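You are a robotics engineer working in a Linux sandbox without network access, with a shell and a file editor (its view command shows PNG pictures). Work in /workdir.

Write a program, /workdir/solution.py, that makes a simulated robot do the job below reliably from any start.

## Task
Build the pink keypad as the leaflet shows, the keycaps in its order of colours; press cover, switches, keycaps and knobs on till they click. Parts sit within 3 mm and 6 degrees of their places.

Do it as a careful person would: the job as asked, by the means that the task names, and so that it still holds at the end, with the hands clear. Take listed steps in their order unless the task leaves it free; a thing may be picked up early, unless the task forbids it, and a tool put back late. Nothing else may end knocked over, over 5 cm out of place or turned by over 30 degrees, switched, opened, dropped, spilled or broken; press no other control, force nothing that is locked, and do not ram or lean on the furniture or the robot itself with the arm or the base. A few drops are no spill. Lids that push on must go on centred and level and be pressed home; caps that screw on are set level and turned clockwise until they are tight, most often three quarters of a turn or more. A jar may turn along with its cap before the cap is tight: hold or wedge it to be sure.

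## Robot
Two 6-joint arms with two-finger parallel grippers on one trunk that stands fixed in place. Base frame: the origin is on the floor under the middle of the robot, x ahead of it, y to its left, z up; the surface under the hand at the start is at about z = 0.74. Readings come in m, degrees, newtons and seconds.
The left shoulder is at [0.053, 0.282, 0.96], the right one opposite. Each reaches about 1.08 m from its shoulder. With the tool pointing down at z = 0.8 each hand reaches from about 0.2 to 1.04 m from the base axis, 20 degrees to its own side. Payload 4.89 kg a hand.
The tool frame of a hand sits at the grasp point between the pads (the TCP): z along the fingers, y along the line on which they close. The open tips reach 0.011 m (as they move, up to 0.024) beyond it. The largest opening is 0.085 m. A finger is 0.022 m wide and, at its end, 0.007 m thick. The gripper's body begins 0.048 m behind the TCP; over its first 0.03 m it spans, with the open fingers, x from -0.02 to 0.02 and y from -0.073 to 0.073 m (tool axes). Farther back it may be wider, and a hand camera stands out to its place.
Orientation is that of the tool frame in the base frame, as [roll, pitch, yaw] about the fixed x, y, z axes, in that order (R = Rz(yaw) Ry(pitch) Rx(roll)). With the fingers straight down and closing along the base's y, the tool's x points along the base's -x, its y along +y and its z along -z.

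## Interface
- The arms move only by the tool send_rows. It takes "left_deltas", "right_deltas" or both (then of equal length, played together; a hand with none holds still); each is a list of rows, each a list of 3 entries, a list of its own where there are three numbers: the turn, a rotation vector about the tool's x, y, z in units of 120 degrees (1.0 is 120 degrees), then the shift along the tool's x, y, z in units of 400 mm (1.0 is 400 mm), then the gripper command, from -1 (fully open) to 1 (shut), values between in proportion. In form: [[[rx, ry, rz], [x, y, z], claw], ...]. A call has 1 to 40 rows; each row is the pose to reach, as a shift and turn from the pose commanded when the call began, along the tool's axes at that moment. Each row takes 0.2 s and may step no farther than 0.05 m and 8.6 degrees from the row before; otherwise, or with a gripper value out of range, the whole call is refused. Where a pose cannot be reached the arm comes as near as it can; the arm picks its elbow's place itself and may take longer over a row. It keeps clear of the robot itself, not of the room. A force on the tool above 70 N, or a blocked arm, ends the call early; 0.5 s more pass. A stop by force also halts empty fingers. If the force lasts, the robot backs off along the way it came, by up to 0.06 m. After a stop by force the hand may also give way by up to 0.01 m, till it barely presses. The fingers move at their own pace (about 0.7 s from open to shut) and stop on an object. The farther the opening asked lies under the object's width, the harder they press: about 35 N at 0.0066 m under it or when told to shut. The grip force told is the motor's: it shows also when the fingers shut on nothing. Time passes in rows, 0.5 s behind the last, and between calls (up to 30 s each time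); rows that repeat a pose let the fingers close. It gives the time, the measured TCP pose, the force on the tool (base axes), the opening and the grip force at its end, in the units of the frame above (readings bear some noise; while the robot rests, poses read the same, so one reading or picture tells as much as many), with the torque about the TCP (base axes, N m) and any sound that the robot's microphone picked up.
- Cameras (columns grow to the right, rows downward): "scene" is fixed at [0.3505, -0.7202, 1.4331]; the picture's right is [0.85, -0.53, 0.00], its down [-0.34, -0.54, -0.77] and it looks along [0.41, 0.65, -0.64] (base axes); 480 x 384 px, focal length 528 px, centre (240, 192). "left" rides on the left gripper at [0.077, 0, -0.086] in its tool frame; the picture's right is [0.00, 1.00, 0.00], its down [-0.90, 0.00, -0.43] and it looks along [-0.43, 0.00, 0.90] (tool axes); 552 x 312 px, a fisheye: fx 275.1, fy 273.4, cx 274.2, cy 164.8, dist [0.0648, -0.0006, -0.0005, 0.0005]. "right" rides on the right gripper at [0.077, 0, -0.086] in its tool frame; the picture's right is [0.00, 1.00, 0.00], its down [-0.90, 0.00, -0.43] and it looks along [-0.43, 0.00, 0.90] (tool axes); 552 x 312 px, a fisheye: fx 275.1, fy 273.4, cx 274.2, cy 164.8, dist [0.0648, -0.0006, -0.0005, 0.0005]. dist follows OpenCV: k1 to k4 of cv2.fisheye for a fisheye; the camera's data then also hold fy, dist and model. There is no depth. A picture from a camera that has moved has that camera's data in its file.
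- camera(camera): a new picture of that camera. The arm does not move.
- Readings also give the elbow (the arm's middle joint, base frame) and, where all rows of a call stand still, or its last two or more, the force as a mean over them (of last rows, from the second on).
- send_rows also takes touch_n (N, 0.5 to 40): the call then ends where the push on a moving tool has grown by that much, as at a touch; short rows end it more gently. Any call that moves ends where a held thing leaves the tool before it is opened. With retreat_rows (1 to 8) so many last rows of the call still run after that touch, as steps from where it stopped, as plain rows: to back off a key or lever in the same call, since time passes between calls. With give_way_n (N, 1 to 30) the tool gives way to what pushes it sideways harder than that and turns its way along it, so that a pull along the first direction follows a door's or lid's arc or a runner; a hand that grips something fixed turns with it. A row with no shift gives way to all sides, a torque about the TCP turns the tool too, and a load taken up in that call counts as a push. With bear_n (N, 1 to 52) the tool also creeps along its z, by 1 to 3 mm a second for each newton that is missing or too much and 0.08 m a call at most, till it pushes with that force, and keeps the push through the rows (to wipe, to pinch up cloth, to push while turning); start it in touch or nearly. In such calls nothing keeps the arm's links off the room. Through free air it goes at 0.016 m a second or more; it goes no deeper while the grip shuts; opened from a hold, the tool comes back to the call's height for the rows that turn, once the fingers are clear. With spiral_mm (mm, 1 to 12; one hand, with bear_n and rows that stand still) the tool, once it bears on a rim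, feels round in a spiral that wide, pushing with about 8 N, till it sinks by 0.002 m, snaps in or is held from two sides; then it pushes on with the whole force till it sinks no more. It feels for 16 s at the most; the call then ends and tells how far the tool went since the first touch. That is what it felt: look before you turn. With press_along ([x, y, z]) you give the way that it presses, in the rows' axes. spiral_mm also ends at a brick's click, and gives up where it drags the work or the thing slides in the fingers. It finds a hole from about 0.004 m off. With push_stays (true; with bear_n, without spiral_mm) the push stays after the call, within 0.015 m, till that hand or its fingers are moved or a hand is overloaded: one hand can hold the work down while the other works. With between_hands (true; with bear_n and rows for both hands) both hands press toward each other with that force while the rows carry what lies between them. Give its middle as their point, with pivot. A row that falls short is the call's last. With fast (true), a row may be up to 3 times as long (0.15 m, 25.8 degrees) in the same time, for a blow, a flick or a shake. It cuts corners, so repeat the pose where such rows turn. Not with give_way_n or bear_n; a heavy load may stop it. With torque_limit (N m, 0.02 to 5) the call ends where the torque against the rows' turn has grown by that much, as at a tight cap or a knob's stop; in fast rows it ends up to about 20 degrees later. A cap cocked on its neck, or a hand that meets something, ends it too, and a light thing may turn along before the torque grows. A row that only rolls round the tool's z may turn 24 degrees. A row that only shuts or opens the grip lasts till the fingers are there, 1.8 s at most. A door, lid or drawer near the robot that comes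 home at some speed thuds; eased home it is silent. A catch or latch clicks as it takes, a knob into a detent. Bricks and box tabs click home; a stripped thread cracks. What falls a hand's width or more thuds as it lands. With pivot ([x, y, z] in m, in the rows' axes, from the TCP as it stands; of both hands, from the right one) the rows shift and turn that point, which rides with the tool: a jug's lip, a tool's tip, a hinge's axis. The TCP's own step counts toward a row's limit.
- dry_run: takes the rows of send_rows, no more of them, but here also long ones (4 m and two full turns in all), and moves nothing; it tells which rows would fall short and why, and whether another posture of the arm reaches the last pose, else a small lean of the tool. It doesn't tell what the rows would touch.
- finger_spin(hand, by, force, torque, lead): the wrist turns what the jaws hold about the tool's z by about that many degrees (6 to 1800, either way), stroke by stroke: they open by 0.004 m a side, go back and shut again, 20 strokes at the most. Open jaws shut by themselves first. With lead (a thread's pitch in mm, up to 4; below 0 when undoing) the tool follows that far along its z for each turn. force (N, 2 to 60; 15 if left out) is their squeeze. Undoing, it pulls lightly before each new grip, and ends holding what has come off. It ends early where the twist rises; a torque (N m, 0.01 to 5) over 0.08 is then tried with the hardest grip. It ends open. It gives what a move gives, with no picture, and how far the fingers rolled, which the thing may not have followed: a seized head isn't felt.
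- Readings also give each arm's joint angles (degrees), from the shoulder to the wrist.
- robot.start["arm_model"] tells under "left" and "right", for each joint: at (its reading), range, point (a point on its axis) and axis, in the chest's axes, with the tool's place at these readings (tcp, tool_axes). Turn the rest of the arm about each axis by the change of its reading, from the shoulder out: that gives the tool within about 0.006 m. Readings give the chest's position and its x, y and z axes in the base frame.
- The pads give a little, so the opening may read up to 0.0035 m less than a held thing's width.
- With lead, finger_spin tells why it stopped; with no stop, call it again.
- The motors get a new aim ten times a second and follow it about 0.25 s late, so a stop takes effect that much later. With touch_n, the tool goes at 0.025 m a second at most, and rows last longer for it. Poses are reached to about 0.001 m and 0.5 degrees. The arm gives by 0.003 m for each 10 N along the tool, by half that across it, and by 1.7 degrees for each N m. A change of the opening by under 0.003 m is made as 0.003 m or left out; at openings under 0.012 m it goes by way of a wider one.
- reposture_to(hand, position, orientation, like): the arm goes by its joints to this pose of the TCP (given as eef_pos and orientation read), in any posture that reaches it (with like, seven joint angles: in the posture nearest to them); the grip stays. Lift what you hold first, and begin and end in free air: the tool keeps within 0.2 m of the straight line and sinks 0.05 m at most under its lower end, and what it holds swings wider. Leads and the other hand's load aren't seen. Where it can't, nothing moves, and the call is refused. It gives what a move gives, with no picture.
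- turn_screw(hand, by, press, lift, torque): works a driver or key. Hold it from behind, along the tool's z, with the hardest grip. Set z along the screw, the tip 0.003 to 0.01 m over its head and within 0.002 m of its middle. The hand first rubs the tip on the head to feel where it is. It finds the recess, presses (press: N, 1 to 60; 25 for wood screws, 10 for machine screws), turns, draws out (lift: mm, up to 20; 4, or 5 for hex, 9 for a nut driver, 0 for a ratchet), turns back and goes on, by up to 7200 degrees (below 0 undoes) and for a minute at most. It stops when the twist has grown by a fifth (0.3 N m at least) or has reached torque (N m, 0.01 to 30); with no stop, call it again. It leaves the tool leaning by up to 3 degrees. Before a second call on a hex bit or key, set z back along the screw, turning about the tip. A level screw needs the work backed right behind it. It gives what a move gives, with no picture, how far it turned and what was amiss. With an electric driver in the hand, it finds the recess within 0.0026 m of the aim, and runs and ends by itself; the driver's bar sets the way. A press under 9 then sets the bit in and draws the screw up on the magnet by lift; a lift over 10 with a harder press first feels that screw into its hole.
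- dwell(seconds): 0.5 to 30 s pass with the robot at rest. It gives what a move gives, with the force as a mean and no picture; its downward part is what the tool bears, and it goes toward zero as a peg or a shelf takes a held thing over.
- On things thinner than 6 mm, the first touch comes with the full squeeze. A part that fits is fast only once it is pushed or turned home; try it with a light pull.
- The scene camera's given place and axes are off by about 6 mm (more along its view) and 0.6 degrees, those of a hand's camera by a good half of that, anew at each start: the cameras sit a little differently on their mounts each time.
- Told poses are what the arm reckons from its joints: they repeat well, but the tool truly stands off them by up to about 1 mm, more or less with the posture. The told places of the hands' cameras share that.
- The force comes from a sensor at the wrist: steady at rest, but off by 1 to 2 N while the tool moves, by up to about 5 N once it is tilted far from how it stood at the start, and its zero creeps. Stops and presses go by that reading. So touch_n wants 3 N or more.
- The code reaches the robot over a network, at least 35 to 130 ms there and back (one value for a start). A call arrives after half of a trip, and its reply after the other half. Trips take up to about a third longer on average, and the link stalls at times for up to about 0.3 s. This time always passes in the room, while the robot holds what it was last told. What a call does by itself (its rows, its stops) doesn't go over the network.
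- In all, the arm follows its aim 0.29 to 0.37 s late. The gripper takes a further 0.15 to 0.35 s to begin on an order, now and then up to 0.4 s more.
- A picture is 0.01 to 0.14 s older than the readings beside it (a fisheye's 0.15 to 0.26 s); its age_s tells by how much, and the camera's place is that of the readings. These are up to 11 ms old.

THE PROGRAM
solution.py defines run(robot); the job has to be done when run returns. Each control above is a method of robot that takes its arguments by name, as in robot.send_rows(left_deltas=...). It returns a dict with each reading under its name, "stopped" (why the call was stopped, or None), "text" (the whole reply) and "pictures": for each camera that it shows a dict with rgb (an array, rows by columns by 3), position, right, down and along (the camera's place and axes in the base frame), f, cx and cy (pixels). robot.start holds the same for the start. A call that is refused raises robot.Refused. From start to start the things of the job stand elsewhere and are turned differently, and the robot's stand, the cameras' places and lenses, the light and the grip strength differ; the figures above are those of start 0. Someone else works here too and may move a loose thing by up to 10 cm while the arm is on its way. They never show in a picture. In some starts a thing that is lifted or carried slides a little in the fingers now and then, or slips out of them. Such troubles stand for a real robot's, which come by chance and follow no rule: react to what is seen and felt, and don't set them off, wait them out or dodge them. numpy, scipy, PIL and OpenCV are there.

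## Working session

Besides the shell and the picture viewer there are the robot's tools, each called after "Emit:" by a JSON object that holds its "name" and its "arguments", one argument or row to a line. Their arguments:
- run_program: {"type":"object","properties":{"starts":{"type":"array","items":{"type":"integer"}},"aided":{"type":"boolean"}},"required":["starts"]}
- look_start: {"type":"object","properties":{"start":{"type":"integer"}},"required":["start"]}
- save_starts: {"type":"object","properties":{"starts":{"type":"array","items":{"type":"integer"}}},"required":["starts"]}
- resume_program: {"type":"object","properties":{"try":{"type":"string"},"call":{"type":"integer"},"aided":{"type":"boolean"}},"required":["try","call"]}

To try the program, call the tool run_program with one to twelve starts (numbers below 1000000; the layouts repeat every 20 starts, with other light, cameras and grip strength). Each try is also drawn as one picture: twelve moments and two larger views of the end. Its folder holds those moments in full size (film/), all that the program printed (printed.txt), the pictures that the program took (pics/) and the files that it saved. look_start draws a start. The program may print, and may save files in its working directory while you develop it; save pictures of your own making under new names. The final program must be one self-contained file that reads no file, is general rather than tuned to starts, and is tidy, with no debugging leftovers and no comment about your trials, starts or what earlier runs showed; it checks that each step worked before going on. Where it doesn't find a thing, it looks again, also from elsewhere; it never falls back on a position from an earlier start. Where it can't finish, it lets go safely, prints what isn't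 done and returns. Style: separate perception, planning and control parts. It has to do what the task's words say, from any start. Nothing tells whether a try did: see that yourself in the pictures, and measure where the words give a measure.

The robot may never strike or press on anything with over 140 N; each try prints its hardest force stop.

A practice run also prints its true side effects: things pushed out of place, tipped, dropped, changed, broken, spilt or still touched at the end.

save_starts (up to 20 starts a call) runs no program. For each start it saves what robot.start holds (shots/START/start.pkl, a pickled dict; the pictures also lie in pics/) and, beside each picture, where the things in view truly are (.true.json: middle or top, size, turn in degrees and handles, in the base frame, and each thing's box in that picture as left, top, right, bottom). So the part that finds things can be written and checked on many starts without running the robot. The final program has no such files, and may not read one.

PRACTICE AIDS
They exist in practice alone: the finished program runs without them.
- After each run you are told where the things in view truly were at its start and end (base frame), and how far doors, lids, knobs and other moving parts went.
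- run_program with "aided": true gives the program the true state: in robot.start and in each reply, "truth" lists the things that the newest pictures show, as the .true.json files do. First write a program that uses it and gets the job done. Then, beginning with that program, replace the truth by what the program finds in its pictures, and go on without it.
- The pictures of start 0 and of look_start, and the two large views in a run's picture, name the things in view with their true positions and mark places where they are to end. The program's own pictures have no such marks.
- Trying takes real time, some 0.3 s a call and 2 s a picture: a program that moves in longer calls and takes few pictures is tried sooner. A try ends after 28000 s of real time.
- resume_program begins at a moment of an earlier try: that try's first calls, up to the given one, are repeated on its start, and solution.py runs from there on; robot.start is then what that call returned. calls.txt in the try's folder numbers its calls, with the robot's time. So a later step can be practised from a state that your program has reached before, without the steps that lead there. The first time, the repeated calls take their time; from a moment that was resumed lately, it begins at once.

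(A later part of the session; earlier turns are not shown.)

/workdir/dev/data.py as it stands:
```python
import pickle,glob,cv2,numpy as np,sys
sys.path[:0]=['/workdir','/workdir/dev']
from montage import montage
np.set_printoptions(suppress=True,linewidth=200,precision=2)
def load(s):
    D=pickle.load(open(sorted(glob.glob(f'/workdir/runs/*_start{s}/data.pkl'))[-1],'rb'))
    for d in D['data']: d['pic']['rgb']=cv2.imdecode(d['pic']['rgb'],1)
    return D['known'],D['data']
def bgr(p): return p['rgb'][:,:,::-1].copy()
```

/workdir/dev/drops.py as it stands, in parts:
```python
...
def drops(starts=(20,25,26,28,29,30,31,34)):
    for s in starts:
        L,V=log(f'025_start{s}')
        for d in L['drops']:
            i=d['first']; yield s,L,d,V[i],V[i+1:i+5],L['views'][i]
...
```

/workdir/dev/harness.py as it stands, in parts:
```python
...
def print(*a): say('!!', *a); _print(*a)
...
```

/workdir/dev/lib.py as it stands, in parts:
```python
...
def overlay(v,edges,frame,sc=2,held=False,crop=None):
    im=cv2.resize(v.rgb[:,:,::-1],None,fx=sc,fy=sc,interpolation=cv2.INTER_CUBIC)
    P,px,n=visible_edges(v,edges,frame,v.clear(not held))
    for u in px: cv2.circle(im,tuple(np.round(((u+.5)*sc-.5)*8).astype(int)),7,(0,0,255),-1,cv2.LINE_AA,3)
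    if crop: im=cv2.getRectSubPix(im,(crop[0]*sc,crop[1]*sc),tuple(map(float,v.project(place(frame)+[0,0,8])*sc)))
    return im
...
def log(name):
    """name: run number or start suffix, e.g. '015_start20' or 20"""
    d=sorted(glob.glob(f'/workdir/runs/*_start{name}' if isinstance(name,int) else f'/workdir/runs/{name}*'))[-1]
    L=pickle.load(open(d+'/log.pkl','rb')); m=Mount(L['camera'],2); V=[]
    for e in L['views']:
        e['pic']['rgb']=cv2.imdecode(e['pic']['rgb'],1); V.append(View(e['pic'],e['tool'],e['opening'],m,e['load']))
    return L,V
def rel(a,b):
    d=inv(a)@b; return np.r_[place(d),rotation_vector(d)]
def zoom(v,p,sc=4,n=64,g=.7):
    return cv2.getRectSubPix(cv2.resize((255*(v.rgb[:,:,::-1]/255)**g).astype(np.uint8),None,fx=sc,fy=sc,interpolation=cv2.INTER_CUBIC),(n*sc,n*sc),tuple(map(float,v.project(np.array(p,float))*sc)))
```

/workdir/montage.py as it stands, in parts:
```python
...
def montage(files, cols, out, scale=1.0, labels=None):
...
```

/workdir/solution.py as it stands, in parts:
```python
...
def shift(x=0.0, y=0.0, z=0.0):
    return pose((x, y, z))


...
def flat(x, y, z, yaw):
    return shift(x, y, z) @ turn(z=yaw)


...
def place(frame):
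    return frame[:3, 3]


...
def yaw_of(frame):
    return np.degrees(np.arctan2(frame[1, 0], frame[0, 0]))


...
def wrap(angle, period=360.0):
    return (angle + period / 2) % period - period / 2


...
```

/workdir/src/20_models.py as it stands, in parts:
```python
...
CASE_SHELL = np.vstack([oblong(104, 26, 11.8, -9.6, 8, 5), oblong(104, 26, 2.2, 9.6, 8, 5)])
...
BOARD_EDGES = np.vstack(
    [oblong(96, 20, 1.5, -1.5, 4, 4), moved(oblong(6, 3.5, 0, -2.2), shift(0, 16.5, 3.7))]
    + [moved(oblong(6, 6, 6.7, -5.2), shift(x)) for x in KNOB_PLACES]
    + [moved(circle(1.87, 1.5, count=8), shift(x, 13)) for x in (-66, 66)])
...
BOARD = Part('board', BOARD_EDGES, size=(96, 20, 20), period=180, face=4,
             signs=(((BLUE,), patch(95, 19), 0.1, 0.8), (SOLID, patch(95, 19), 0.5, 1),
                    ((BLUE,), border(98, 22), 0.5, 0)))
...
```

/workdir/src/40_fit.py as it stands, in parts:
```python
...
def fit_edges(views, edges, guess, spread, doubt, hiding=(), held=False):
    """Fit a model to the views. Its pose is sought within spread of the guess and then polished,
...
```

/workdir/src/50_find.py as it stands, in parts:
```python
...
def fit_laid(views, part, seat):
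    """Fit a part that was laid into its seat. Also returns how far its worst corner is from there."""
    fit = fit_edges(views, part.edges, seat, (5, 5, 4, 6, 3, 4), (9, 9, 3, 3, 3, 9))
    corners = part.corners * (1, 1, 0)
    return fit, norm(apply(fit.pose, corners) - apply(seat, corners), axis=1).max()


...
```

```bash
cd /workdir; ls dev runs | head -120; cat dev/harness.py dev/spies.py dev/lib.py dev/rep.py dev/restore.py dev/resume_t.py dev/ed.py
```

```text
dev:
base.py
base2.py
c1.py
cal.pkl
cal0.pkl
cal2.pkl
col.py
data.py
drops.py
e1.py
e2.py
e3.py
e4.py
e5.py
e6.py
e7.py
e8.py
e9.py
ed.py
g1.py
g2.py
g3.py
g4.py
g5.py
g6.py
geo.py
harness.py
k1.py
k2.py
lib.py
rep.py
restore.py
resume.py
resume_t.py
slides.py
spies.py
t.py
t1.py
t2.py
t3.py
t4.py
t5.py
t6.py
t7.py
t8.py
x1.py
x2.py
y1.py
y2.py
y3.py
y4.py

runs:
002_start0
003_start0
004_start0
005_start0
006_start0
007_start0
008_start0
009_start0
010_start0
011_start20
011_start21
012_start22
012_start23
012_start24
012_start25
012_start26
012_start27
012_start28
012_start29
012_start30
013_start31
013_start32
013_start33
013_start34
013_start35
013_start36
013_start37
013_start38
013_start39
014_start24
015_start20
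016_start20
017_start20
018_start20
019_start20
020_start20
021_start20
022_start20
023_start20
024_start21
024_start22
024_start23
024_start24
025_start20
025_start25
025_start26
025_start28
025_start29
025_start30
025_start31
025_start34


# ======== practice harness ========
import pickle, sys, time, traceback
np.set_printoptions(suppress=True, linewidth=200, precision=2)
LOG = dict(views=[], events=[]); B = [None]; T0 = time.time(); LAST_TRUTH = [[]]
def _t(): return B[0].arm.reply['time'] if B[0] else 0
OUT = open('trace.txt', 'w'); _print = print
def say(*a): _print(f'[{_t():.0f} c{NCALL[0]} v{len(LOG["views"])-1}]', *a, file=OUT, flush=True)
def print(*a): say('!!', *a); _print(*a)
NCALL = [0]
def _look(self):
    r = self.listen(self.robot.camera(camera=self.side)); NCALL[0] += 1
    picture = r['pictures'][self.side]; LAST_TRUTH[0] = r.get('truth') or []
    f = sys._getframe(1); names = []
    while f and f.f_code.co_name != 'run': names.append(f.f_code.co_name); f = f.f_back
    b = B[0]
    LOG['views'].append(dict(pic={**picture, 'rgb': cv2.imencode('.png', picture['rgb'])[1]}, tool=self.tool, opening=self.opening, load=self.load,
        tag='/'.join(n for n in names if n in ('survey','calibrate','find_keypad','read_leaflet','approach','grasp','line_up','install','look_from','inspect','check_laid','catches','set_down')),
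        done=len(b.done), keypad=b.keypad, held=b.held, truth=r.get('truth'), time=_t()))
    return View(picture, self.tool, self.opening, self.mount, self.load)
Arm.look = _look
_send = Arm.send
def _send2(self, poses, **o):
    NCALL[0] += 1
    try: _send(self, poses, **o)
    finally:
        extra = [l[:110] for l in self.reply['text'].split('\n') if not l.startswith(('left', 'right', 'chest', 'time')) and 'by as much as was asked' not in l and 'stops so far' not in l]
        err = place(inv(poses[-1]) @ self.tool)
        LOG['events'].append((_t(), sys._getframe(1).f_code.co_name, sys._getframe(2).f_code.co_name, err, self.tool, self.opening, self.reply[self.side + '_ft_force'], o))
        if o or extra or norm(err) > 3: say('   send', o, 'z %.1f' % self.tool[2, 3], 'err', err, 'F', self.reply[self.side + '_ft_force'], 'w %.1f' % self.opening, 'stop' if self.reply['stopped'] else '', *extra)
Arm.send = _send2
def rel(a, b):
    d = inv(a) @ b; return np.r_[place(d), rotation_vector(d)]
def spy(name, show, owner=None):
    f = getattr(owner, name) if owner else globals()[name]
    def g(*a, **k):
        r = f(*a, **k)
        try: text = show(r, *a, **k)
        except Exception as e: text = 'spy error %r' % e
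        if text is not None: say(name, text)
        return r
    setattr(owner, name, g) if owner else globals().__setitem__(name, g)
def true_near(p, name=''):
    T = [t for t in LAST_TRUTH[0] if name.split()[-1] in t['name']]
    if not T: return ''
    t = min(T, key=lambda t: norm(np.array(t['centre'][:2]) * 1e3 - p[:2, 3]))
    return f"true d{np.array(t['centre'][:2]) * 1e3 - p[:2, 3]} foot {t['foot_top_z'][0]} tilt {t['tilt']}"
_init = Builder.__init__
def _init2(self, robot): _init(self, robot); B[0] = self
Builder.__init__ = _init2
#SPIES
_run = run
def run(robot):
    try: _run(robot)
    except Exception: print(traceback.format_exc())
    finally:
        LOG['camera'] = B[0].arm.mount.camera; LOG['table'] = B[0].table
        pickle.dump(LOG, open('log.pkl', 'wb')); print('END done', len(B[0].done), 'real %.0f' % (time.time() - T0))
spy('calibrate', lambda r, v, p, g: f'{len(v)} views cam {rel(CAMERA_DRAWN, v[0].mount.camera)} ' + ('FAIL' if r is None else f'z {r[2,3]:.2f} tilt {tilt_of(r):.2f}'))
spy('read_order', lambda r, v: r)
spy('find_keypad', lambda r, b: f'{place(b.keypad)} {yaw_of(b.keypad):.2f} {true_near(b.keypad @ shift(y=-2.5), "case")}', Builder)
spy('close_estimate', lambda r, v, p, g, t: p.name + (' NONE at %s' % place(g) if r is None else f' {place(r)} yaw {yaw_of(r):.1f} tilt {tilt_of(r):.1f} moved {apart(r, g):.1f} {true_near(r, p.name)}'))
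spy('refit', lambda r, v, p, g: f'q {r.quality:.2f} d {rel(v[0].tool, r.pose)[:3] - rel(v[0].tool, g)[:3]} r {rel(g, r.pose)[3:]}' if len(v) == 1 else None)
spy('best_grip', lambda r, *a: f'yaw {heading(r[0]):.0f} lean {r[1]} strain {strain(r[0], a[3]):.0f}' if len(a[2]) == 1 else None)
spy('in_fingers', lambda r, s, seen: f'{place(seen)} w {B[0].arm.opening:.1f}')
spy('fit_held', lambda r, v, p, h: f'q {r.quality:.2f} n {len(r.points)} d {rel(h, r.pose)}')
_mk = Builder.measure_keypad
def _mk2(self, views, *a):
    old = self.keypad; r = _mk(self, views, *a)
    f = fit_edges(views[-1:], keypad_after(self.done).edges, self.keypad, (1, 1, 0, 0, 0, .5), (9, 9, .01, .05, .05, 9))
    say('measure_keypad', r, rel(old, self.keypad)[[0, 1, 2, 5]], f'last view q {f.quality:.2f} n {len(f.points)}', rel(self.keypad, f.pose)[[0, 1, 5]]); return r
Builder.measure_keypad = _mk2
spy('settle', lambda r, a, g: f'{rel(g, a.tool)}', Arm)
spy('touch', lambda r, a, g, *k, **kw: None if B[0].held is None or a.load is None else f'foot {(a.tool @ B[0].held)[2,3] - B[0].keypad[2,3] - B[0].steps[len(B[0].done)].seat[2,3]:.2f} over seat', Arm)
spy('install', lambda r, b, s: f'=== {s.part.name} {s.seat[0,3]:.0f} done', Builder)
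spy('catches', lambda r, b, s, c: f'{r} yaw {yaw_of(c):.0f}', Builder)
spy('fit_laid', lambda r, v, p, s: f'q {r[0].quality:.2f} err {r[1]:.1f} {rel(s, r[0].pose)}')
spy('press', lambda r, *a: r, Builder)
spy('survey', lambda r, b: '', Builder)
import glob,types,sys
sys.path[:0]=['/workdir/dev','/workdir']
def source(): return ''.join(open(f).read() for f in sorted(glob.glob('/workdir/src/*.py')))
exec(compile(source(),'solution','exec'))
from data import load,bgr,montage,pickle
def told_tool(pic):
    R=np.array([pic['right'],pic['down'],pic['along']]).T; U,_,V=np.linalg.svd(R)
    return pose(np.array(pic['position'])*1e3,U@V)@inv(CAMERA_DRAWN)
def mkview(d,mount,mode='told'):
    t=told_tool(d['pic']); e=pose(d['pose'][0]*1e3,d['pose'][1])
    return View(d['pic'],{'told':t,'eef':e,'mix':pose(place(e),t[:3,:3])}[mode],d['w']*1e3,mount)
def mount_of(s):
    C=pickle.load(open('/workdir/dev/cal.pkl','rb'))[s].copy(); C[:3,3]*=1e3
    return Mount(CAMERA_DRAWN@C,2)
def overlay(v,edges,frame,sc=2,held=False,crop=None):
    im=cv2.resize(v.rgb[:,:,::-1],None,fx=sc,fy=sc,interpolation=cv2.INTER_CUBIC)
    P,px,n=visible_edges(v,edges,frame,v.clear(not held))
    for u in px: cv2.circle(im,tuple(np.round(((u+.5)*sc-.5)*8).astype(int)),7,(0,0,255),-1,cv2.LINE_AA,3)
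    if crop: im=cv2.getRectSubPix(im,(crop[0]*sc,crop[1]*sc),tuple(map(float,v.project(place(frame)+[0,0,8])*sc)))
    return im
PAL=np.array([(0,0,0),(90,130,80),(255,255,255),(70,70,70),(60,60,255),(200,0,150),(160,40,0),(220,220,0),(0,255,0),(0,230,255),(0,110,190)],np.uint8)
def log(name):
    """name: run number or start suffix, e.g. '015_start20' or 20"""
    d=sorted(glob.glob(f'/workdir/runs/*_start{name}' if isinstance(name,int) else f'/workdir/runs/{name}*'))[-1]
    L=pickle.load(open(d+'/log.pkl','rb')); m=Mount(L['camera'],2); V=[]
    for e in L['views']:
        e['pic']['rgb']=cv2.imdecode(e['pic']['rgb'],1); V.append(View(e['pic'],e['tool'],e['opening'],m,e['load']))
    return L,V
def rel(a,b):
    d=inv(a)@b; return np.r_[place(d),rotation_vector(d)]
def zoom(v,p,sc=4,n=64,g=.7):
    return cv2.getRectSubPix(cv2.resize((255*(v.rgb[:,:,::-1]/255)**g).astype(np.uint8),None,fx=sc,fy=sc,interpolation=cv2.INTER_CUBIC),(n*sc,n*sc),tuple(map(float,v.project(np.array(p,float))*sc)))
# rep.py RUNPREFIX: one compact report for each try
import sys,glob,re
for d in sorted(glob.glob(f'/workdir/runs/{sys.argv[1]}*')):
    out=[]
    for l in open(d+'/trace.txt'):
        m=re.match(r'\[(\d+) c(\d+) v(-?\d+)\] +(.*)',l)
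        if not m: out.append(l.strip()[:150]+'\n'); continue
        t,c,v,x=m.groups()
        if x.startswith('!!'): out.append(f'<c{c} v{v}{x[2:110]}>')
        elif x.startswith('touch foot'): out.append(x.split()[2][:-1])
        elif x.startswith('install'): out.append(''.join(w[:2] for w in x.split()[2:-2])+'|')
        elif 'spiral_mm' in x: out.append('SP')
        elif 'left the tool' in x: out.append(f'DROP(c{c})')
        elif x.startswith('catches'): out.append(x.split()[1][0])
        elif x.startswith('press'): out.append('PRESS'+x.split()[1][0])
        elif x.startswith('fit_laid'): out.append('laid(%s %s)'%tuple(x.split()[2:5:2]))
        elif 'NONE' in x: out.append(f'none(v{v})')
        elif x.startswith('measure_keypad False'): out.append(f'LOST(v{v})')
        elif x.startswith('calibrate') and 'FAIL' in x: out.append('CALFAIL')
        elif x.startswith('survey') and int(v)>10: out.append('SURVEY')
    print(d.split('/')[-1],' '.join(out))
def restore(self, run, n):
    L = pickle.load(open(f'/workdir/runs/{run}/log.pkl', 'rb')); arm = self.arm
    arm.mount.camera, arm.mount.doubt = L['camera'], 2
    self.table = L['table']; arm.set_opening(arm.opening)
    mk = lambda e: View({**e['pic'], 'rgb': cv2.imdecode(e['pic']['rgb'], 1)}, e['tool'], e['opening'], arm.mount, e['load'])
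    self.views = [mk(e) for e in L['views'][:9]]; self.surveys = 1
    self.terrain = Terrain(self.views, self.table)
    self.keypad = [e for e in L['views'] if e['time'] > arm.reply['time']][0]['keypad']
    self.steps = steps_for(COLOURS); self.done = self.steps[:n]
def truth_of(arm, name): return [(x['centre'], x['yaw'], x['tilt']) for x in arm.robot.camera(camera='right')['truth'] if name in x['name']]
Builder.finish = lambda s: None
def _build(self):
    L = pickle.load(open('/workdir/runs/RUN/log.pkl', 'rb')); arm = self.arm
    arm.mount.camera, arm.mount.doubt = L['camera'], 2
    self.table = L['table']; arm.set_opening(arm.opening)
    def mk(e):
        return View({**e['pic'], 'rgb': cv2.imdecode(e['pic']['rgb'], 1)}, e['tool'], e['opening'], arm.mount, e['load'])
    past = [e for e in L['views'] if e['time'] <= arm.reply['time'] + .2]
    self.views = [mk(e) for e in past if 'survey' in e['tag']][-9:]; self.surveys = 1
    self.terrain = Terrain(self.views, self.table)
    self.keypad = [e for e in L['views'] if e['time'] > arm.reply['time']][0]['keypad']
    self.steps = steps_for(COLOURS); self.done = self.steps[:FIRST]
    for step in self.steps[FIRST:LAST]: self.carry_out(step)
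Builder.build = _build
def sub(name,*pairs):
    import glob
    p=glob.glob(f'/workdir/src/{name}*')[0] if name[0].isdigit() else name
    s=open(p).read()
    for a,b in zip(pairs[::2],pairs[1::2]):
        assert s.count(a)==1,(name,s.count(a),a)
        s=s.replace(a,b)
    open(p,'w').write(s)
def between(name,a,b,new):
    import glob
    p=glob.glob(f'/workdir/src/{name}*')[0]; s=open(p).read()
    i=s.index(a); j=s.index(b,i) if b else len(s)
    open(p,'w').write(s[:i]+new+s[j:])
```

```bash
cd /workdir; cat dev/drops.py dev/y4.py dev/x2.py dev/slides.py; du -sh runs; df -h /workdir | tail -1
```

```text
from lib import *
def drops(starts=(20,25,26,28,29,30,31,34)):
    for s in starts:
        L,V=log(f'025_start{s}')
        for d in L['drops']:
            i=d['first']; yield s,L,d,V[i],V[i+1:i+5],L['views'][i]
if __name__=='__main__':
    from collections import defaultdict
    R=defaultdict(list); ims=[];lab=[]
    for s,L,d,v0,vs,e in drops():
        t=d['truth']; k=d['part'].split()[-1]
        R[k].append(f"{t['tilt']}"+(f"@{t['foot_top_z'][0]*1e3-740:.0f}" if t['foot_top_z'][0]>.742 else '')+'/%.0f'%norm(d['guess'][:2]-d['near'][:2]))
        if k in('knob','battery') or 'white' in d['part']:
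            if len(ims)<60:
                for v in (vs[0],vs[3]): ims.append(zoom(v,np.array(t['centre'])*1e3,2,56)); lab.append(f"{k[:4]} {t['tilt']}")
    for k in R: print(k,' '.join(R[k]))
    montage(ims,10,'../viz/a.png',1,lab)
from drops import *
import time
PARTS={p.name:p for p in [SWITCH,BATTERY,KNOB,*KEYCAPS.values()]}
ims=[];lab=[];t0=time.time();n=0
for s,L,d,v0,vs,e in drops():
    t=d['truth']; p=PARTS[d['part']]; on=t['foot_top_z'][0]>.745; c=np.array(t['centre'])*1e3
    if s==30 and c[2]<700: continue
    g=d['guess']; spots=grid(g[0]+np.arange(-18,19,3),g[1]+np.arange(-18,19,3),L['table']+22.8*on).reshape(-1,3)
    f=fit_fallen(vs,p,spots,on); m=apply(f.pose,(0,0,p.size[2]/2)); tilt=np.degrees(np.arccos(f.pose[2,2].clip(-1,1))); n+=1
    bad=norm(m-c)>2 or abs(tilt-t['tilt'])>12
    print(f"{'BAD ' if bad else ''}{s} {p.name[:3]}{'^' if on else ''} {t['tilt']}>{tilt:.0f} q{f.quality:.2f} e{norm(m-c):.1f}",end=' | ')
    if bad:
        for v in vs:
            z=zoom(v,c,2,56); px=(Clues(v,p).outline(f.pose[None])[0][0]-v.project(c))*2+56
            for u in px: cv2.circle(z,tuple(u.round().astype(int)),1,(0,0,255),-1)
            ims.append(z); lab.append(f'{s} {t["tilt"]}>{tilt:.0f}')
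print('\n',(time.time()-t0)/n)
montage(ims[:48],8,'../viz/a.png',1,lab[:48])
def _exp(self):
    arm = self.arm; rng = np.random.default_rng(int(abs(arm.tool[0, 3]) * 1000 + arm.robot.start['pictures']['right']['f'] * 1000))
    self.other_arm.move(hand_at(400, 500, 1050), rest=0); self.survey(); self.calibrate(); self.find_keypad()
    self.steps = steps_for(COLOURS); LOG['drops'] = []
    def drop(step, on):
        try:
            self.fetch(step)
            if on: p = apply(self.keypad, (rng.uniform(-85, 85), rng.uniform(-16, 16), 0))
            else: p = free_spot(COVER, self.terrain, shift(rng.uniform(450, 700), rng.uniform(-350, 100))) + (*rng.uniform(-40, 40, 2), 0)
            lean = rng.uniform(-30, 50) * (rng.random() < (.5 if on else 1))
            self.travel(lifted(hand_at(*p + (0, 0, rng.uniform(75, 100)), rng.uniform(-100, 100), lean), self.table, arm.load))
            arm.load = None; arm.set_opening(40); arm.send([arm.aim, shift(*rng.uniform(-12, 12, 2)) @ arm.aim] + [shift(*rng.uniform(-20, 20, 2)) @ arm.aim] * 4)
        except (Mishap, Stuck) as m:
            print(m); self.let_go(); return
        arm.set_opening(85); near = place(arm.aim); i0 = len(LOG['views'])
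        old = [t for t in LAST_TRUTH[0]]
        self.look_from(hand_at(near[0] + 45, near[1], self.table + 130))
        T = [t for t in LAST_TRUTH[0] if step.part.name in t['name'] and not (step.part is SWITCH and t['tilt'] == 0 and abs(t['centre'][2] - .766) < .0005)]
        if not T: return
        t = min(T, key=lambda t: norm(np.array(t['centre'][:2]) * 1e3 - near[:2])); c = np.array(t['centre']) * 1e3 + (*rng.uniform(-6, 6, 2), 0)
        for dx, dy in ((-25, 95), (-25, -95), (-115, 0), (-15, 0)):
            self.look_from(hand_at(c[0] + dx + 77, c[1] + dy, self.table + 78))
        LOG['drops'].append(dict(part=step.part.name, first=i0, near=near, guess=c, truth=t, done=[self.steps.index(s) for s in self.done]))
        say('!!', step.part.name, 'on' if on else 'table', t['tilt'], t['foot_top_z'][0], 'rolled %.0f' % norm(c[:2] - near[:2]))
        self.terrain.note(self.look_from(hand_at(near[0] + 45, near[1], self.table + 130)))
    S = self.steps; mode = rng.integers(3)
    if mode == 0:
        for i in (0, 3, 9, 15, 4, 10, 11, 5, 12, 16, 13, 6, 14, 7, 8): drop(S[i], False)
    else:
        for s in S[:4 + 2 * (mode - 1)]: self.carry_out(s)
        for i in (7, 8, 9, 15, 11, 13): drop(S[i], True)
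        for i in (16, 12, 14, 10): drop(S[i], False)
Builder.build = _exp
Builder.inspect = lambda s: []
from lib import *
for d in sorted(glob.glob(f'/workdir/runs/{sys.argv[1]}*')):
    L=pickle.load(open(d+'/log.pkl','rb')); n=0; last=None
    for i,e in enumerate(L['views']):
        if e['load'] is None or not e['truth']: continue
        c=apply(e['tool'],e['load'].mean(0)); t=min(e['truth'],key=lambda t:norm(np.array(t['centre'])*1e3-c))
        err=(np.array(t['centre'])*1e3-c)@e['tool'][:3,:3]; n+=1
        if norm(err)>25: continue
        if (abs(err).max()>1.6 or t['tilt']>2) and tilt_of(e['tool'])<3:
            k=(t['name'],t['tilt'],e['done'])
            if k!=last: print(d[-11:],i,e['tag'][:17],t['name'],err.round(1),'tilt',t['tilt'],'w %.1f'%e['opening'])
            last=k
1.7G	runs
/dev/vda        252G  3.1G   79G   4% /
```

```bash
cd /workdir; ls runs/024_start23 runs/024_start23/film | head -40; python3 dev/rep.py 024; python3 dev/rep.py 025 | cut -c1-900
```

```text
runs/024_start23:
calls.txt
film
film.png
log.pkl
pics
printed.txt
solution.py
trace.txt

runs/024_start23/film:
00_0s.png
01_40s.png
02_80s.png
03_106s.png
04_166s.png
05_234s.png
06_324s.png
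07_453s.png
08_622s.png
09_729s.png
10_853s.png
11_976s.png
024_start21 1.0 laid(0.79 1.2) ba| 1.0 laid(0.67 0.7) bo| 3.1 F 6.8 T -11.9 1.6 0.2 co| 1.2 -0.2 sw| 0.5 -0.6 sw| 3.7 SP 0.3 sw| DROP(c233) <c233 v65 switch: it slipped out of the fingers> 1.7 0.6 sw| SURVEY 11.1 SP <c296 v84 switch: it did not go in> -18.1 10.4 SP <c321 v90 switch: it did not go in> -18.2 5.4 SP 0.5 sw| SURVEY <c376 v107 switch: the fingers did not close on it> none(v108) SURVEY <c407 v120 switch: the fingers did not close on it> none(v121) none(v122) SURVEY <c447 v137 switch: the fingers did not close on it> none(v138) SURVEY <c476 v149 switch: the fingers did not close on it> SURVEY <c508 v162 switch: the fingers did not close on it> <c517 v164 switch: the fingers did not close on it> <c517 v164 Stopped because the switch would not go in. Not done: switch, white keycap, yellow keycap, teal keycap, pur> <c519 v164 END done 8 real 511>
024_start22 3.0 SP laid(0.76 0.9) ba| 0.4 laid(0.65 1.2) bo| DROP(c112) <c112 v37 cover: it slipped out of the fingers> SURVEY 3.5 F 3.3 F SURVEY 3.5 F 3.1 F SURVEY 4.0 F 3.1 F <c232 v73 cover: its ends could not be told apart> -10.9 SURVEY 3.5 F 3.9 F SURVEY 4.3 F 4.3 F <c320 v99 cover: its ends could not be told apart> -13.9 SURVEY 4.0 F 3.4 F SURVEY 3.5 F 3.3 F <c405 v125 cover: its ends could not be told apart> -14.3 SURVEY 3.8 F 4.3 F SURVEY 3.9 F 4.6 F <c493 v151 cover: its ends could not be told apart> -9.8 SURVEY 3.6 F 3.2 F SURVEY 3.5 F 3.5 F <c582 v177 cover: its ends could not be told apart> <c582 v177 Stopped because the cover would not go in. Not done: cover, switch, switch, switch, switch, switch, switch,> -12.1 <c590 v178 END done 2 real 655>
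024_start23 0.5 laid(0.78 1.4) ba| 1.2 SP laid(0.84 7.9) <c101 v34 board: it was not lying in its seat> -16.3 none(v36) SURVEY 0.8 laid(0.68 3.1) <c160 v53 board: it was not lying in its seat> -16.3 none(v55) SURVEY 1.2 laid(0.75 4.2) <c219 v72 board: it was not lying in its seat> -16.2 none(v74) SURVEY 1.3 laid(0.70 1.8) bo| 3.4 F 7.2 T -11.8 1.2 0.1 co| 0.2 0.1 sw| 1.8 0.5 sw| 1.5 0.4 sw| 1.1 0.1 sw| 1.8 0.4 sw| 2.4 1.2 sw| 0.6 -0.3 whke| 1.1 -0.2 yeke| 0.9 -0.3 teke| 1.0 0.0 puke| 1.1 0.1 reke| 1.4 0.1 grke| none(v163) 0.8 -0.4 kn| 0.8 -0.3 kn| <c637 v175 END done 17 real 621>
024_start24 0.2 laid(0.74 0.5) ba| 6.8 SP laid(0.71 6.7) <c104 v36 board: it was not lying in its seat> -15.5 none(v38) SURVEY 0.2 laid(0.64 0.9) bo| 3.2 F 6.3 T -12.6 1.3 0.0 co| 3.7 SP 0.2 sw| DROP(c253) <c253 v74 switch: it slipped out of the fingers> 1.8 0.5 sw| DROP(c284) <c284 v81 switch: it slipped out of the fingers> -17.5 1.6 0.4 sw| 3.5 SP 0.6 sw| SURVEY 1.4 0.3 sw| none(v110) none(v111) SURVEY SURVEY none(v130) <c430 v130 Stopped because no switch was found. Not done: switch, white keycap, yellow keycap, teal keycap, purple key> <c432 v130 END done 8 real 436>
025_start20 -1.0 laid(0.78 1.4) ba| 1.3 laid(0.68 1.0) bo| 3.2 F 5.9 T -13.4 1.3 0.0 co| 2.9 SP 0.0 sw| <c196 v57 switch on 0 0.763 rolled 14> <c219 v66 switch on 0 0.763 rolled 57> <c242 v75 white keycap on 0 0.763 rolled 22> none(v77) <c283 v90 teal keycap on 90 0.737 rolled 45> <c306 v99 red keycap on 90 0.739 rolled 21> <c345 v112 purple keycap table 180 0.74 rolled 22> <c369 v121 green keycap table 180 0.74 rolled 67> <c392 v130 yellow keycap table 90 0.738 rolled 20> <c396 v131 END done 4 real 399>
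025_start25 -0.3 laid(0.84 0.8) ba| none(v29) SURVEY 1.4 laid(0.71 3.3) bo| 2.3 F 5.6 T -13.2 1.4 -0.1 co| 0.7 0.6 sw| 2.9 SP 1.6 sw| 1.8 0.5 sw| <c267 v81 switch on 90 0.758 rolled 39> <c290 v90 switch on 102 0.756 rolled 6> none(v92) <c315 v100 white keycap on 13 0.763 rolled 20> <c351 v113 teal keycap on 0 0.74 rolled 49> <c370 v119 Stopped because the arm fell short. Not done: switch, switch, switch, white keycap, yellow keycap, teal key> <c376 v119 END done 6 real 393>
025_start26 -0.2 laid(0.79 1.3) ba| 1.9 laid(0.80 4.5) bo| 6.0 T 2.4 F -13.0 1.7 0.1 co| 3.8 SP 0.5 sw| 1.3 0.1 sw| 0.9 -0.2 sw| <c240 v67 switch on 99 0.739 rolled 66> <c264 v76 switch on 0 0.74 rolled 26> none(v78) <c290 v86 white keycap on 180 0.763 rolled 13> <c326 v99 teal keycap on 91 0.738 rolled 33> <c349 v108 red keycap on 0 0.763 rolled 7> none(v110) <c387 v122 purple keycap table 180 0.74 rolled 57> <c412 v131 green keycap table 180 0.74 rolled 56> <c435 v140 yellow keycap table 0 0.74 rolled 108> <c439 v141 END done 6 real 454>
025_start28 CALFAIL SURVEY DROP(c83) <c83 v37 it slipped out of the fingers> <c105 v45 switch table 75 0.739 rolled 31> none(v47) <c131 v55 white keycap table 0 0.74 rolled 75> <c167 v68 switch table 136 0.736 rolled 13> <c191 v77 yellow keycap table 0 0.74 rolled 75> <c214 v86 teal keycap table 180 0.74 rolled 35> <c241 v96 switch table 47 0.736 rolled 135> <c265 v105 purple keycap table 0 0.74 rolled 28> none(v107) <c306 v119 red keycap table 0 0.74 rolled 45> <c329 v128 switch table 136 0.736 rolled 33> <c352 v137 green keycap table 180 0.74 rolled 64> <c376 v146 switch table 180 0.74 rolled 48> DROP(c388) <c388 v150 it slipped out of the fingers> <c391 v150 END done 0 real 363>
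025_start29 -0.2 laid(0.78 0.7) ba| 0.4 laid(0.65 0.7) bo| 3.0 F 6.5 T -12.4 1.4 0.0 co| 1.8 0.7 sw| <c193 v57 switch on 99 0.739 rolled 27> <c209 v62 Stopped because the arm fell short. Not done: switch, switch, switch, switch, switch, white keycap, yellow > <c215 v62 END done 4 real 230>
025_start30 <c62 v26 battery table 90 0.74 rolled 39> <c85 v35 switch table 75 0.739 rolled 70> <c108 v44 white keycap table 0 0.74 rolled 30> none(v46) <c149 v58 switch table 99 0.739 rolled 45> none(v62) SURVEY <c199 v79 yellow keycap table 0 0.74 rolled 36> <c223 v88 teal keycap table 180 0.74 rolled 19> <c247 v97 switch table 0 0.74 rolled 9> <c270 v106 purple keycap table 180 0.74 rolled 17> none(v108) <c310 v120 red keycap table 180 0.74 rolled 90> <c334 v129 switch table 96 0.045 rolled 132> <c358 v138 green keycap table 0 0.74 rolled 113> <c382 v147 switch table 99 0.739 rolled 46> SURVEY <c425 v165 switch table 0 0.74 rolled 175> <c429 v166 END done 0 real 420>
025_start31 -0.1 laid(0.84 0.9) ba| -0.4 laid(0.70 1.8) bo| 3.3 F 7.3 T -11.8 1.8 0.3 co| 4.5 SP 0.9 sw| <c191 v57 switch on 133 0.759 rolled 31> <c214 v66 switch on 136 0.759 rolled 19> <c237 v75 white keycap on 0 0.763 rolled 25> <c273 v88 teal keycap on 90 0.736 rolled 62> <c296 v97 red keycap on 90 0.74 rolled 46> none(v99) none(v100) none(v101) SURVEY <c356 v122 purple keycap table 0 0.74 rolled 130> <c373 v127 Stopped because the arm fell short. Not done: switch, switch, switch, switch, switch, white keycap, yellow > <c379 v127 END done 4 real 376>
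025_start34 0.2 laid(0.83 1.9) ba| 1.3 laid(0.72 0.7) bo| 6.7 T 3.7 F -12.4 1.4 0.2 co| 3.8 SP 2.7 sw| <c198 v57 switch on 0 0.74 rolled 117> <c221 v66 switch on 0 0.763 rolled 23> none(v68) <c246 v76 white keycap on 180 0.74 rolled 45> <c282 v89 teal keycap on 90 0.739 rolled 157> <c305 v98 red keycap on 0 0.763 rolled 19> <c343 v111 purple keycap table 0 0.74 rolled 30> <c368 v120 green keycap table 0 0.74 rolled 16> <c384 v125 Stopped because the arm fell short. Not done: switch, switch, switch, switch, switch, white keycap, yellow > <c390 v125 END done 4 real 402>
```

View /workdir/start0/pics/000_scene.png

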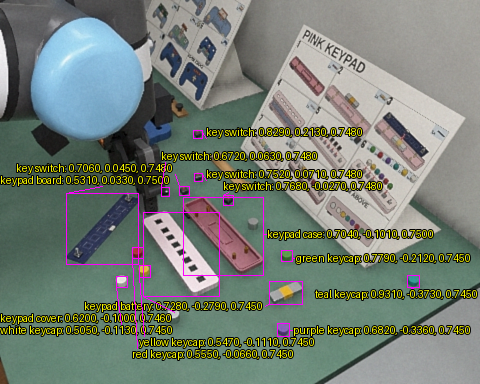

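```bash
cd /workdir/dev; rm -f ../viz/a.png; cat > z1.py <<'E'
from drops import *
ims=[];lab=[];seen=set()
for s,L,d,v0,vs,e in drops():
    t=d['truth']; k=d['part'].split()[-1]; on=t['foot_top_z'][0]>.745
    key=(k if 'white' not in d['part'] else 'w',round(t['tilt']/12),on)
    if key in seen or t['centre'][2]<.7: continue
    seen.add(key)
    for v in (vs[0],vs[2],vs[3]): ims.append(zoom(v,np.array(t['centre'])*1e3,2,64)); lab.append(f"{s} {k[:4]} {t['tilt']}")
montage(ims[:54],9,'../viz/a.png',1,lab[:54])
E
python3 z1.py; python3 - <<'E'
import pickle
s=pickle.load(open('/workdir/shots/0/start.pkl','rb'))
for j in s['arm_model']['right']['joints'] if 'joints' in s['arm_model']['right'] else [s['arm_model']['right']]: print(j)
E
```

```text
{'at': [7.92, 0.41, 0.0, 106.79, 107.28, 90.07, 7.89], 'range': [[-170.0, 170.0], [-95.0, 112.0], [0.0, 0.0], [2.0, 164.0], [-66.0, 273.0], [-170.0, 170.0], [-175.0, 175.0]], 'point': [[0.06, -0.42, 0.0], [0.041, -0.2833, 0.0], [0.041, -0.2833, 0.0], [0.0621, -0.4126, 0.425], [0.4329, -0.361, 0.309], [0.4154, -0.2352, 0.309], [0.5146, -0.2215, 0.2092]], 'axis': [[0.0, 0.0, 1.0], [-0.1379, 0.9905, 0.0], [0.0, 0.0, 0.0], [-0.1379, 0.9905, 0.0], [0.1379, -0.9905, 0.0], [-0.9905, -0.1379, -0.0013], [0.0015, -0.001, -1.0]], 'slides': [False, False, False, False, False, False, False], 'tcp': [0.5148, -0.2217, 0.0671], 'tool_axes': [[-1.0, -0.0006, -0.0015], [-0.0006, 1.0, -0.001], [0.0015, -0.001, -1.0]]}
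```

View /workdir/viz/a.png

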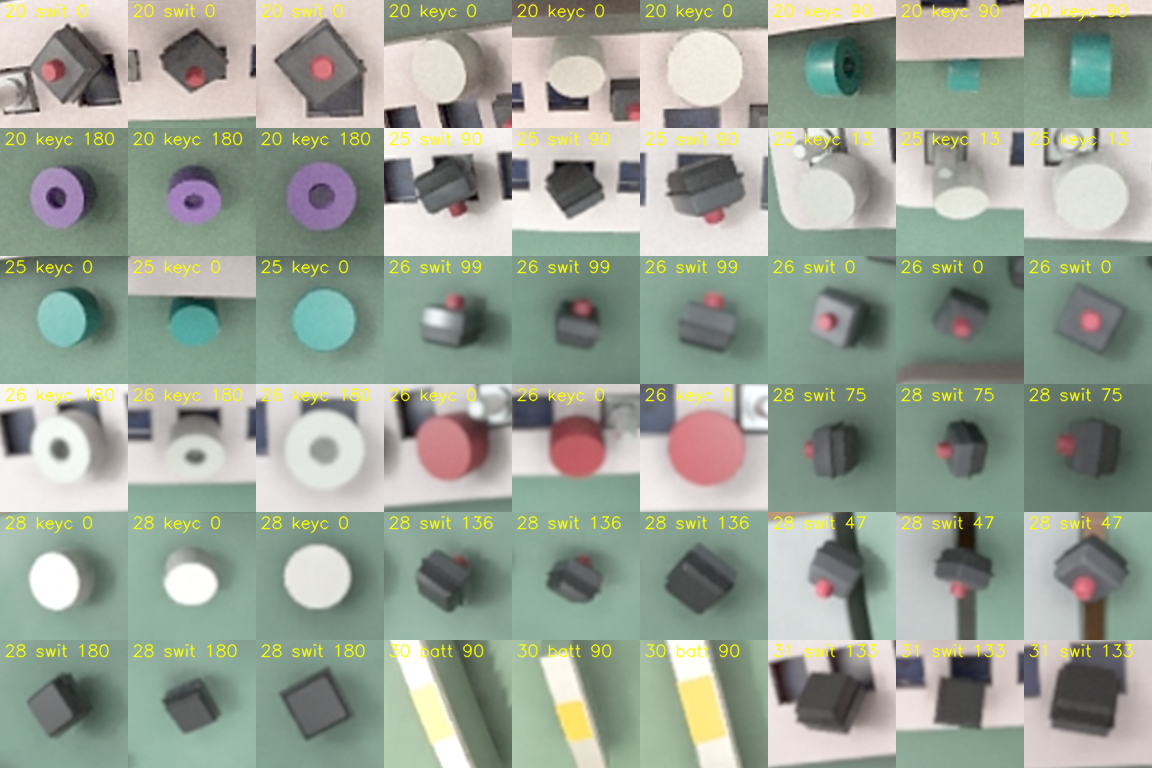

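```bash
cd /workdir/dev; rm -f ../viz/a.png; cat > z2.py <<'E'
from lib import *
import os
def events(pref=('023','024','025')):
    for d in sorted(glob.glob('/workdir/runs/0*')):
        n=os.path.basename(d)
        if not n.startswith(pref) or not os.path.exists(d+'/log.pkl'): continue
        L,V=log(n); idx=[i for i,e in enumerate(L['views']) if 'check_laid' in e['tag'] and e['done']==1]
        for i in idx[::2]: yield n,L,V[i:i+2],L['views'][i+1]
if __name__=='__main__':
  ims=[];lab=[];D=[]
  for n,L,vs,e in events():
    f=fit_edges(vs,CASE_SHELL,e['keypad'],(4,4,0,0,0,2),(9,9,.3,.05,.05,9)); K=flat(*place(f.pose),yaw_of(f.pose))
    T={t['name']:t for t in e['truth']}; b=T['keypad board']; c=T['keypad case']
    seat=K@shift(z=16.2); fit,err=fit_laid(vs,BOARD,seat)
    print(n,'true z',b['foot_top_z'],'tilt',b['tilt'],'dyaw',wrap(b['yaw']-c['yaw']),(np.array(b['centre'])-c['centre'])*1e3,'fit q%.2f e%.1f'%(fit.quality,err),rel(seat,fit.pose).round(1))
    D.append((n,vs,K,b,c))
    if err>3: ims.append(overlay(vs[0],BOARD_EDGES,fit.pose,2,crop=(300,130))); lab.append(n)
  montage(ims[:8],2,'../viz/a.png',1,lab[:8])
E
python3 z2.py
```

```text
024_start21 true z [0.756, 0.776] tilt 0 dyaw 0.0 [ 2.  1. 16.] fit q0.67 e0.7 [ 0.1 -0.4  0.1  0.7  0.   0.1]
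024_start22 true z [0.756, 0.776] tilt 0 dyaw 0.0 [ 2.  0. 16.] fit q0.65 e1.2 [-0.6  0.1  0.3 -1.8  0.1  0. ]
024_start23 true z [0.755, 0.781] tilt 8 dyaw 2.0 [-2. -1. 18.] fit q0.84 e7.9 [ 0.3 -3.2  1.7  7.6 -0.6  2.4]
024_start23 true z [0.792, 0.813] tilt 0 dyaw 2.0 [-228.  107.   52.] fit q0.00 e0.0 [ 0. -0.  0.  0.  0. -0.]
024_start23 true z [0.792, 0.812] tilt 0 dyaw 0.0 [ 3. -1. 52.] fit q0.50 e6.5 [-0.8 -0.8 -3.7  1.9  1.3  0.4]
024_start23 true z [0.756, 0.776] tilt 0 dyaw 0.0 [ 3.  0. 16.] fit q0.75 e4.2 [-0.1  0.4  1.5 -4.2 -0.7 -0. ]
024_start23 true z [0.791, 0.813] tilt 1 dyaw 0.0 [-227.  106.   52.] fit q0.70 e7.0 [ 2.4 -5.4  0.1  0.8  0.4 -0.7]
024_start23 true z [0.756, 0.776] tilt 0 dyaw 0.0 [ 3.  0. 16.] fit q0.75 e1.5 [ 0.1  0.2  0.8 -0.7  0.2 -0.2]
024_start24 true z [0.756, 0.781] tilt 2 dyaw 1.0 [-4.  0. 19.] fit q0.71 e6.7 [-2.7  1.8  2.2 -0.6 -1.3  1.4]
024_start24 true z [0.792, 0.814] tilt 1 dyaw 2.0 [-297. -242.   53.] fit q0.82 e6.9 [-2.2 -5.7  1.   0.5  0.7  0.2]
024_start24 true z [0.756, 0.776] tilt 0 dyaw 0.0 [-3.  0. 16.] fit q0.76 e5.0 [-2.5  0.2  1.9  1.7 -1.   0.2]
025_start20 true z [0.756, 0.776] tilt 0 dyaw 0.0 [ 3.  0. 16.] fit q0.68 e1.0 [ 0.3 -0.2  0.1  1.9 -0.1  0. ]
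025_start25 true z [0.756, 0.776] tilt 0 dyaw 0.0 [ 2.  0. 16.] fit q0.71 e3.3 [ 0.1 -0.1  1.5 -1.  -0.8  0.3]
025_start26 true z [0.756, 0.776] tilt 0 dyaw 0.0 [-3.  0. 16.] fit q0.80 e4.5 [ 4.3  0.  -0.7  1.2  0.1 -0. ]
025_start29 true z [0.756, 0.776] tilt 0 dyaw 0.0 [ 3.  0. 16.] fit q0.65 e0.7 [-0.3 -0.1  0.3 -0.   0.2 -0.1]
025_start31 true z [0.756, 0.776] tilt 0 dyaw 0.0 [ 3.  0. 16.] fit q0.70 e1.8 [-0.5  0.3 -0.3 -3.1 -0.2 -0. ]
025_start34 true z [0.756, 0.776] tilt 0 dyaw 0.0 [ 3.  0. 16.] fit q0.72 e0.7 [-0.1 -0.1  0.2  0.9  0.1  0. ]
```

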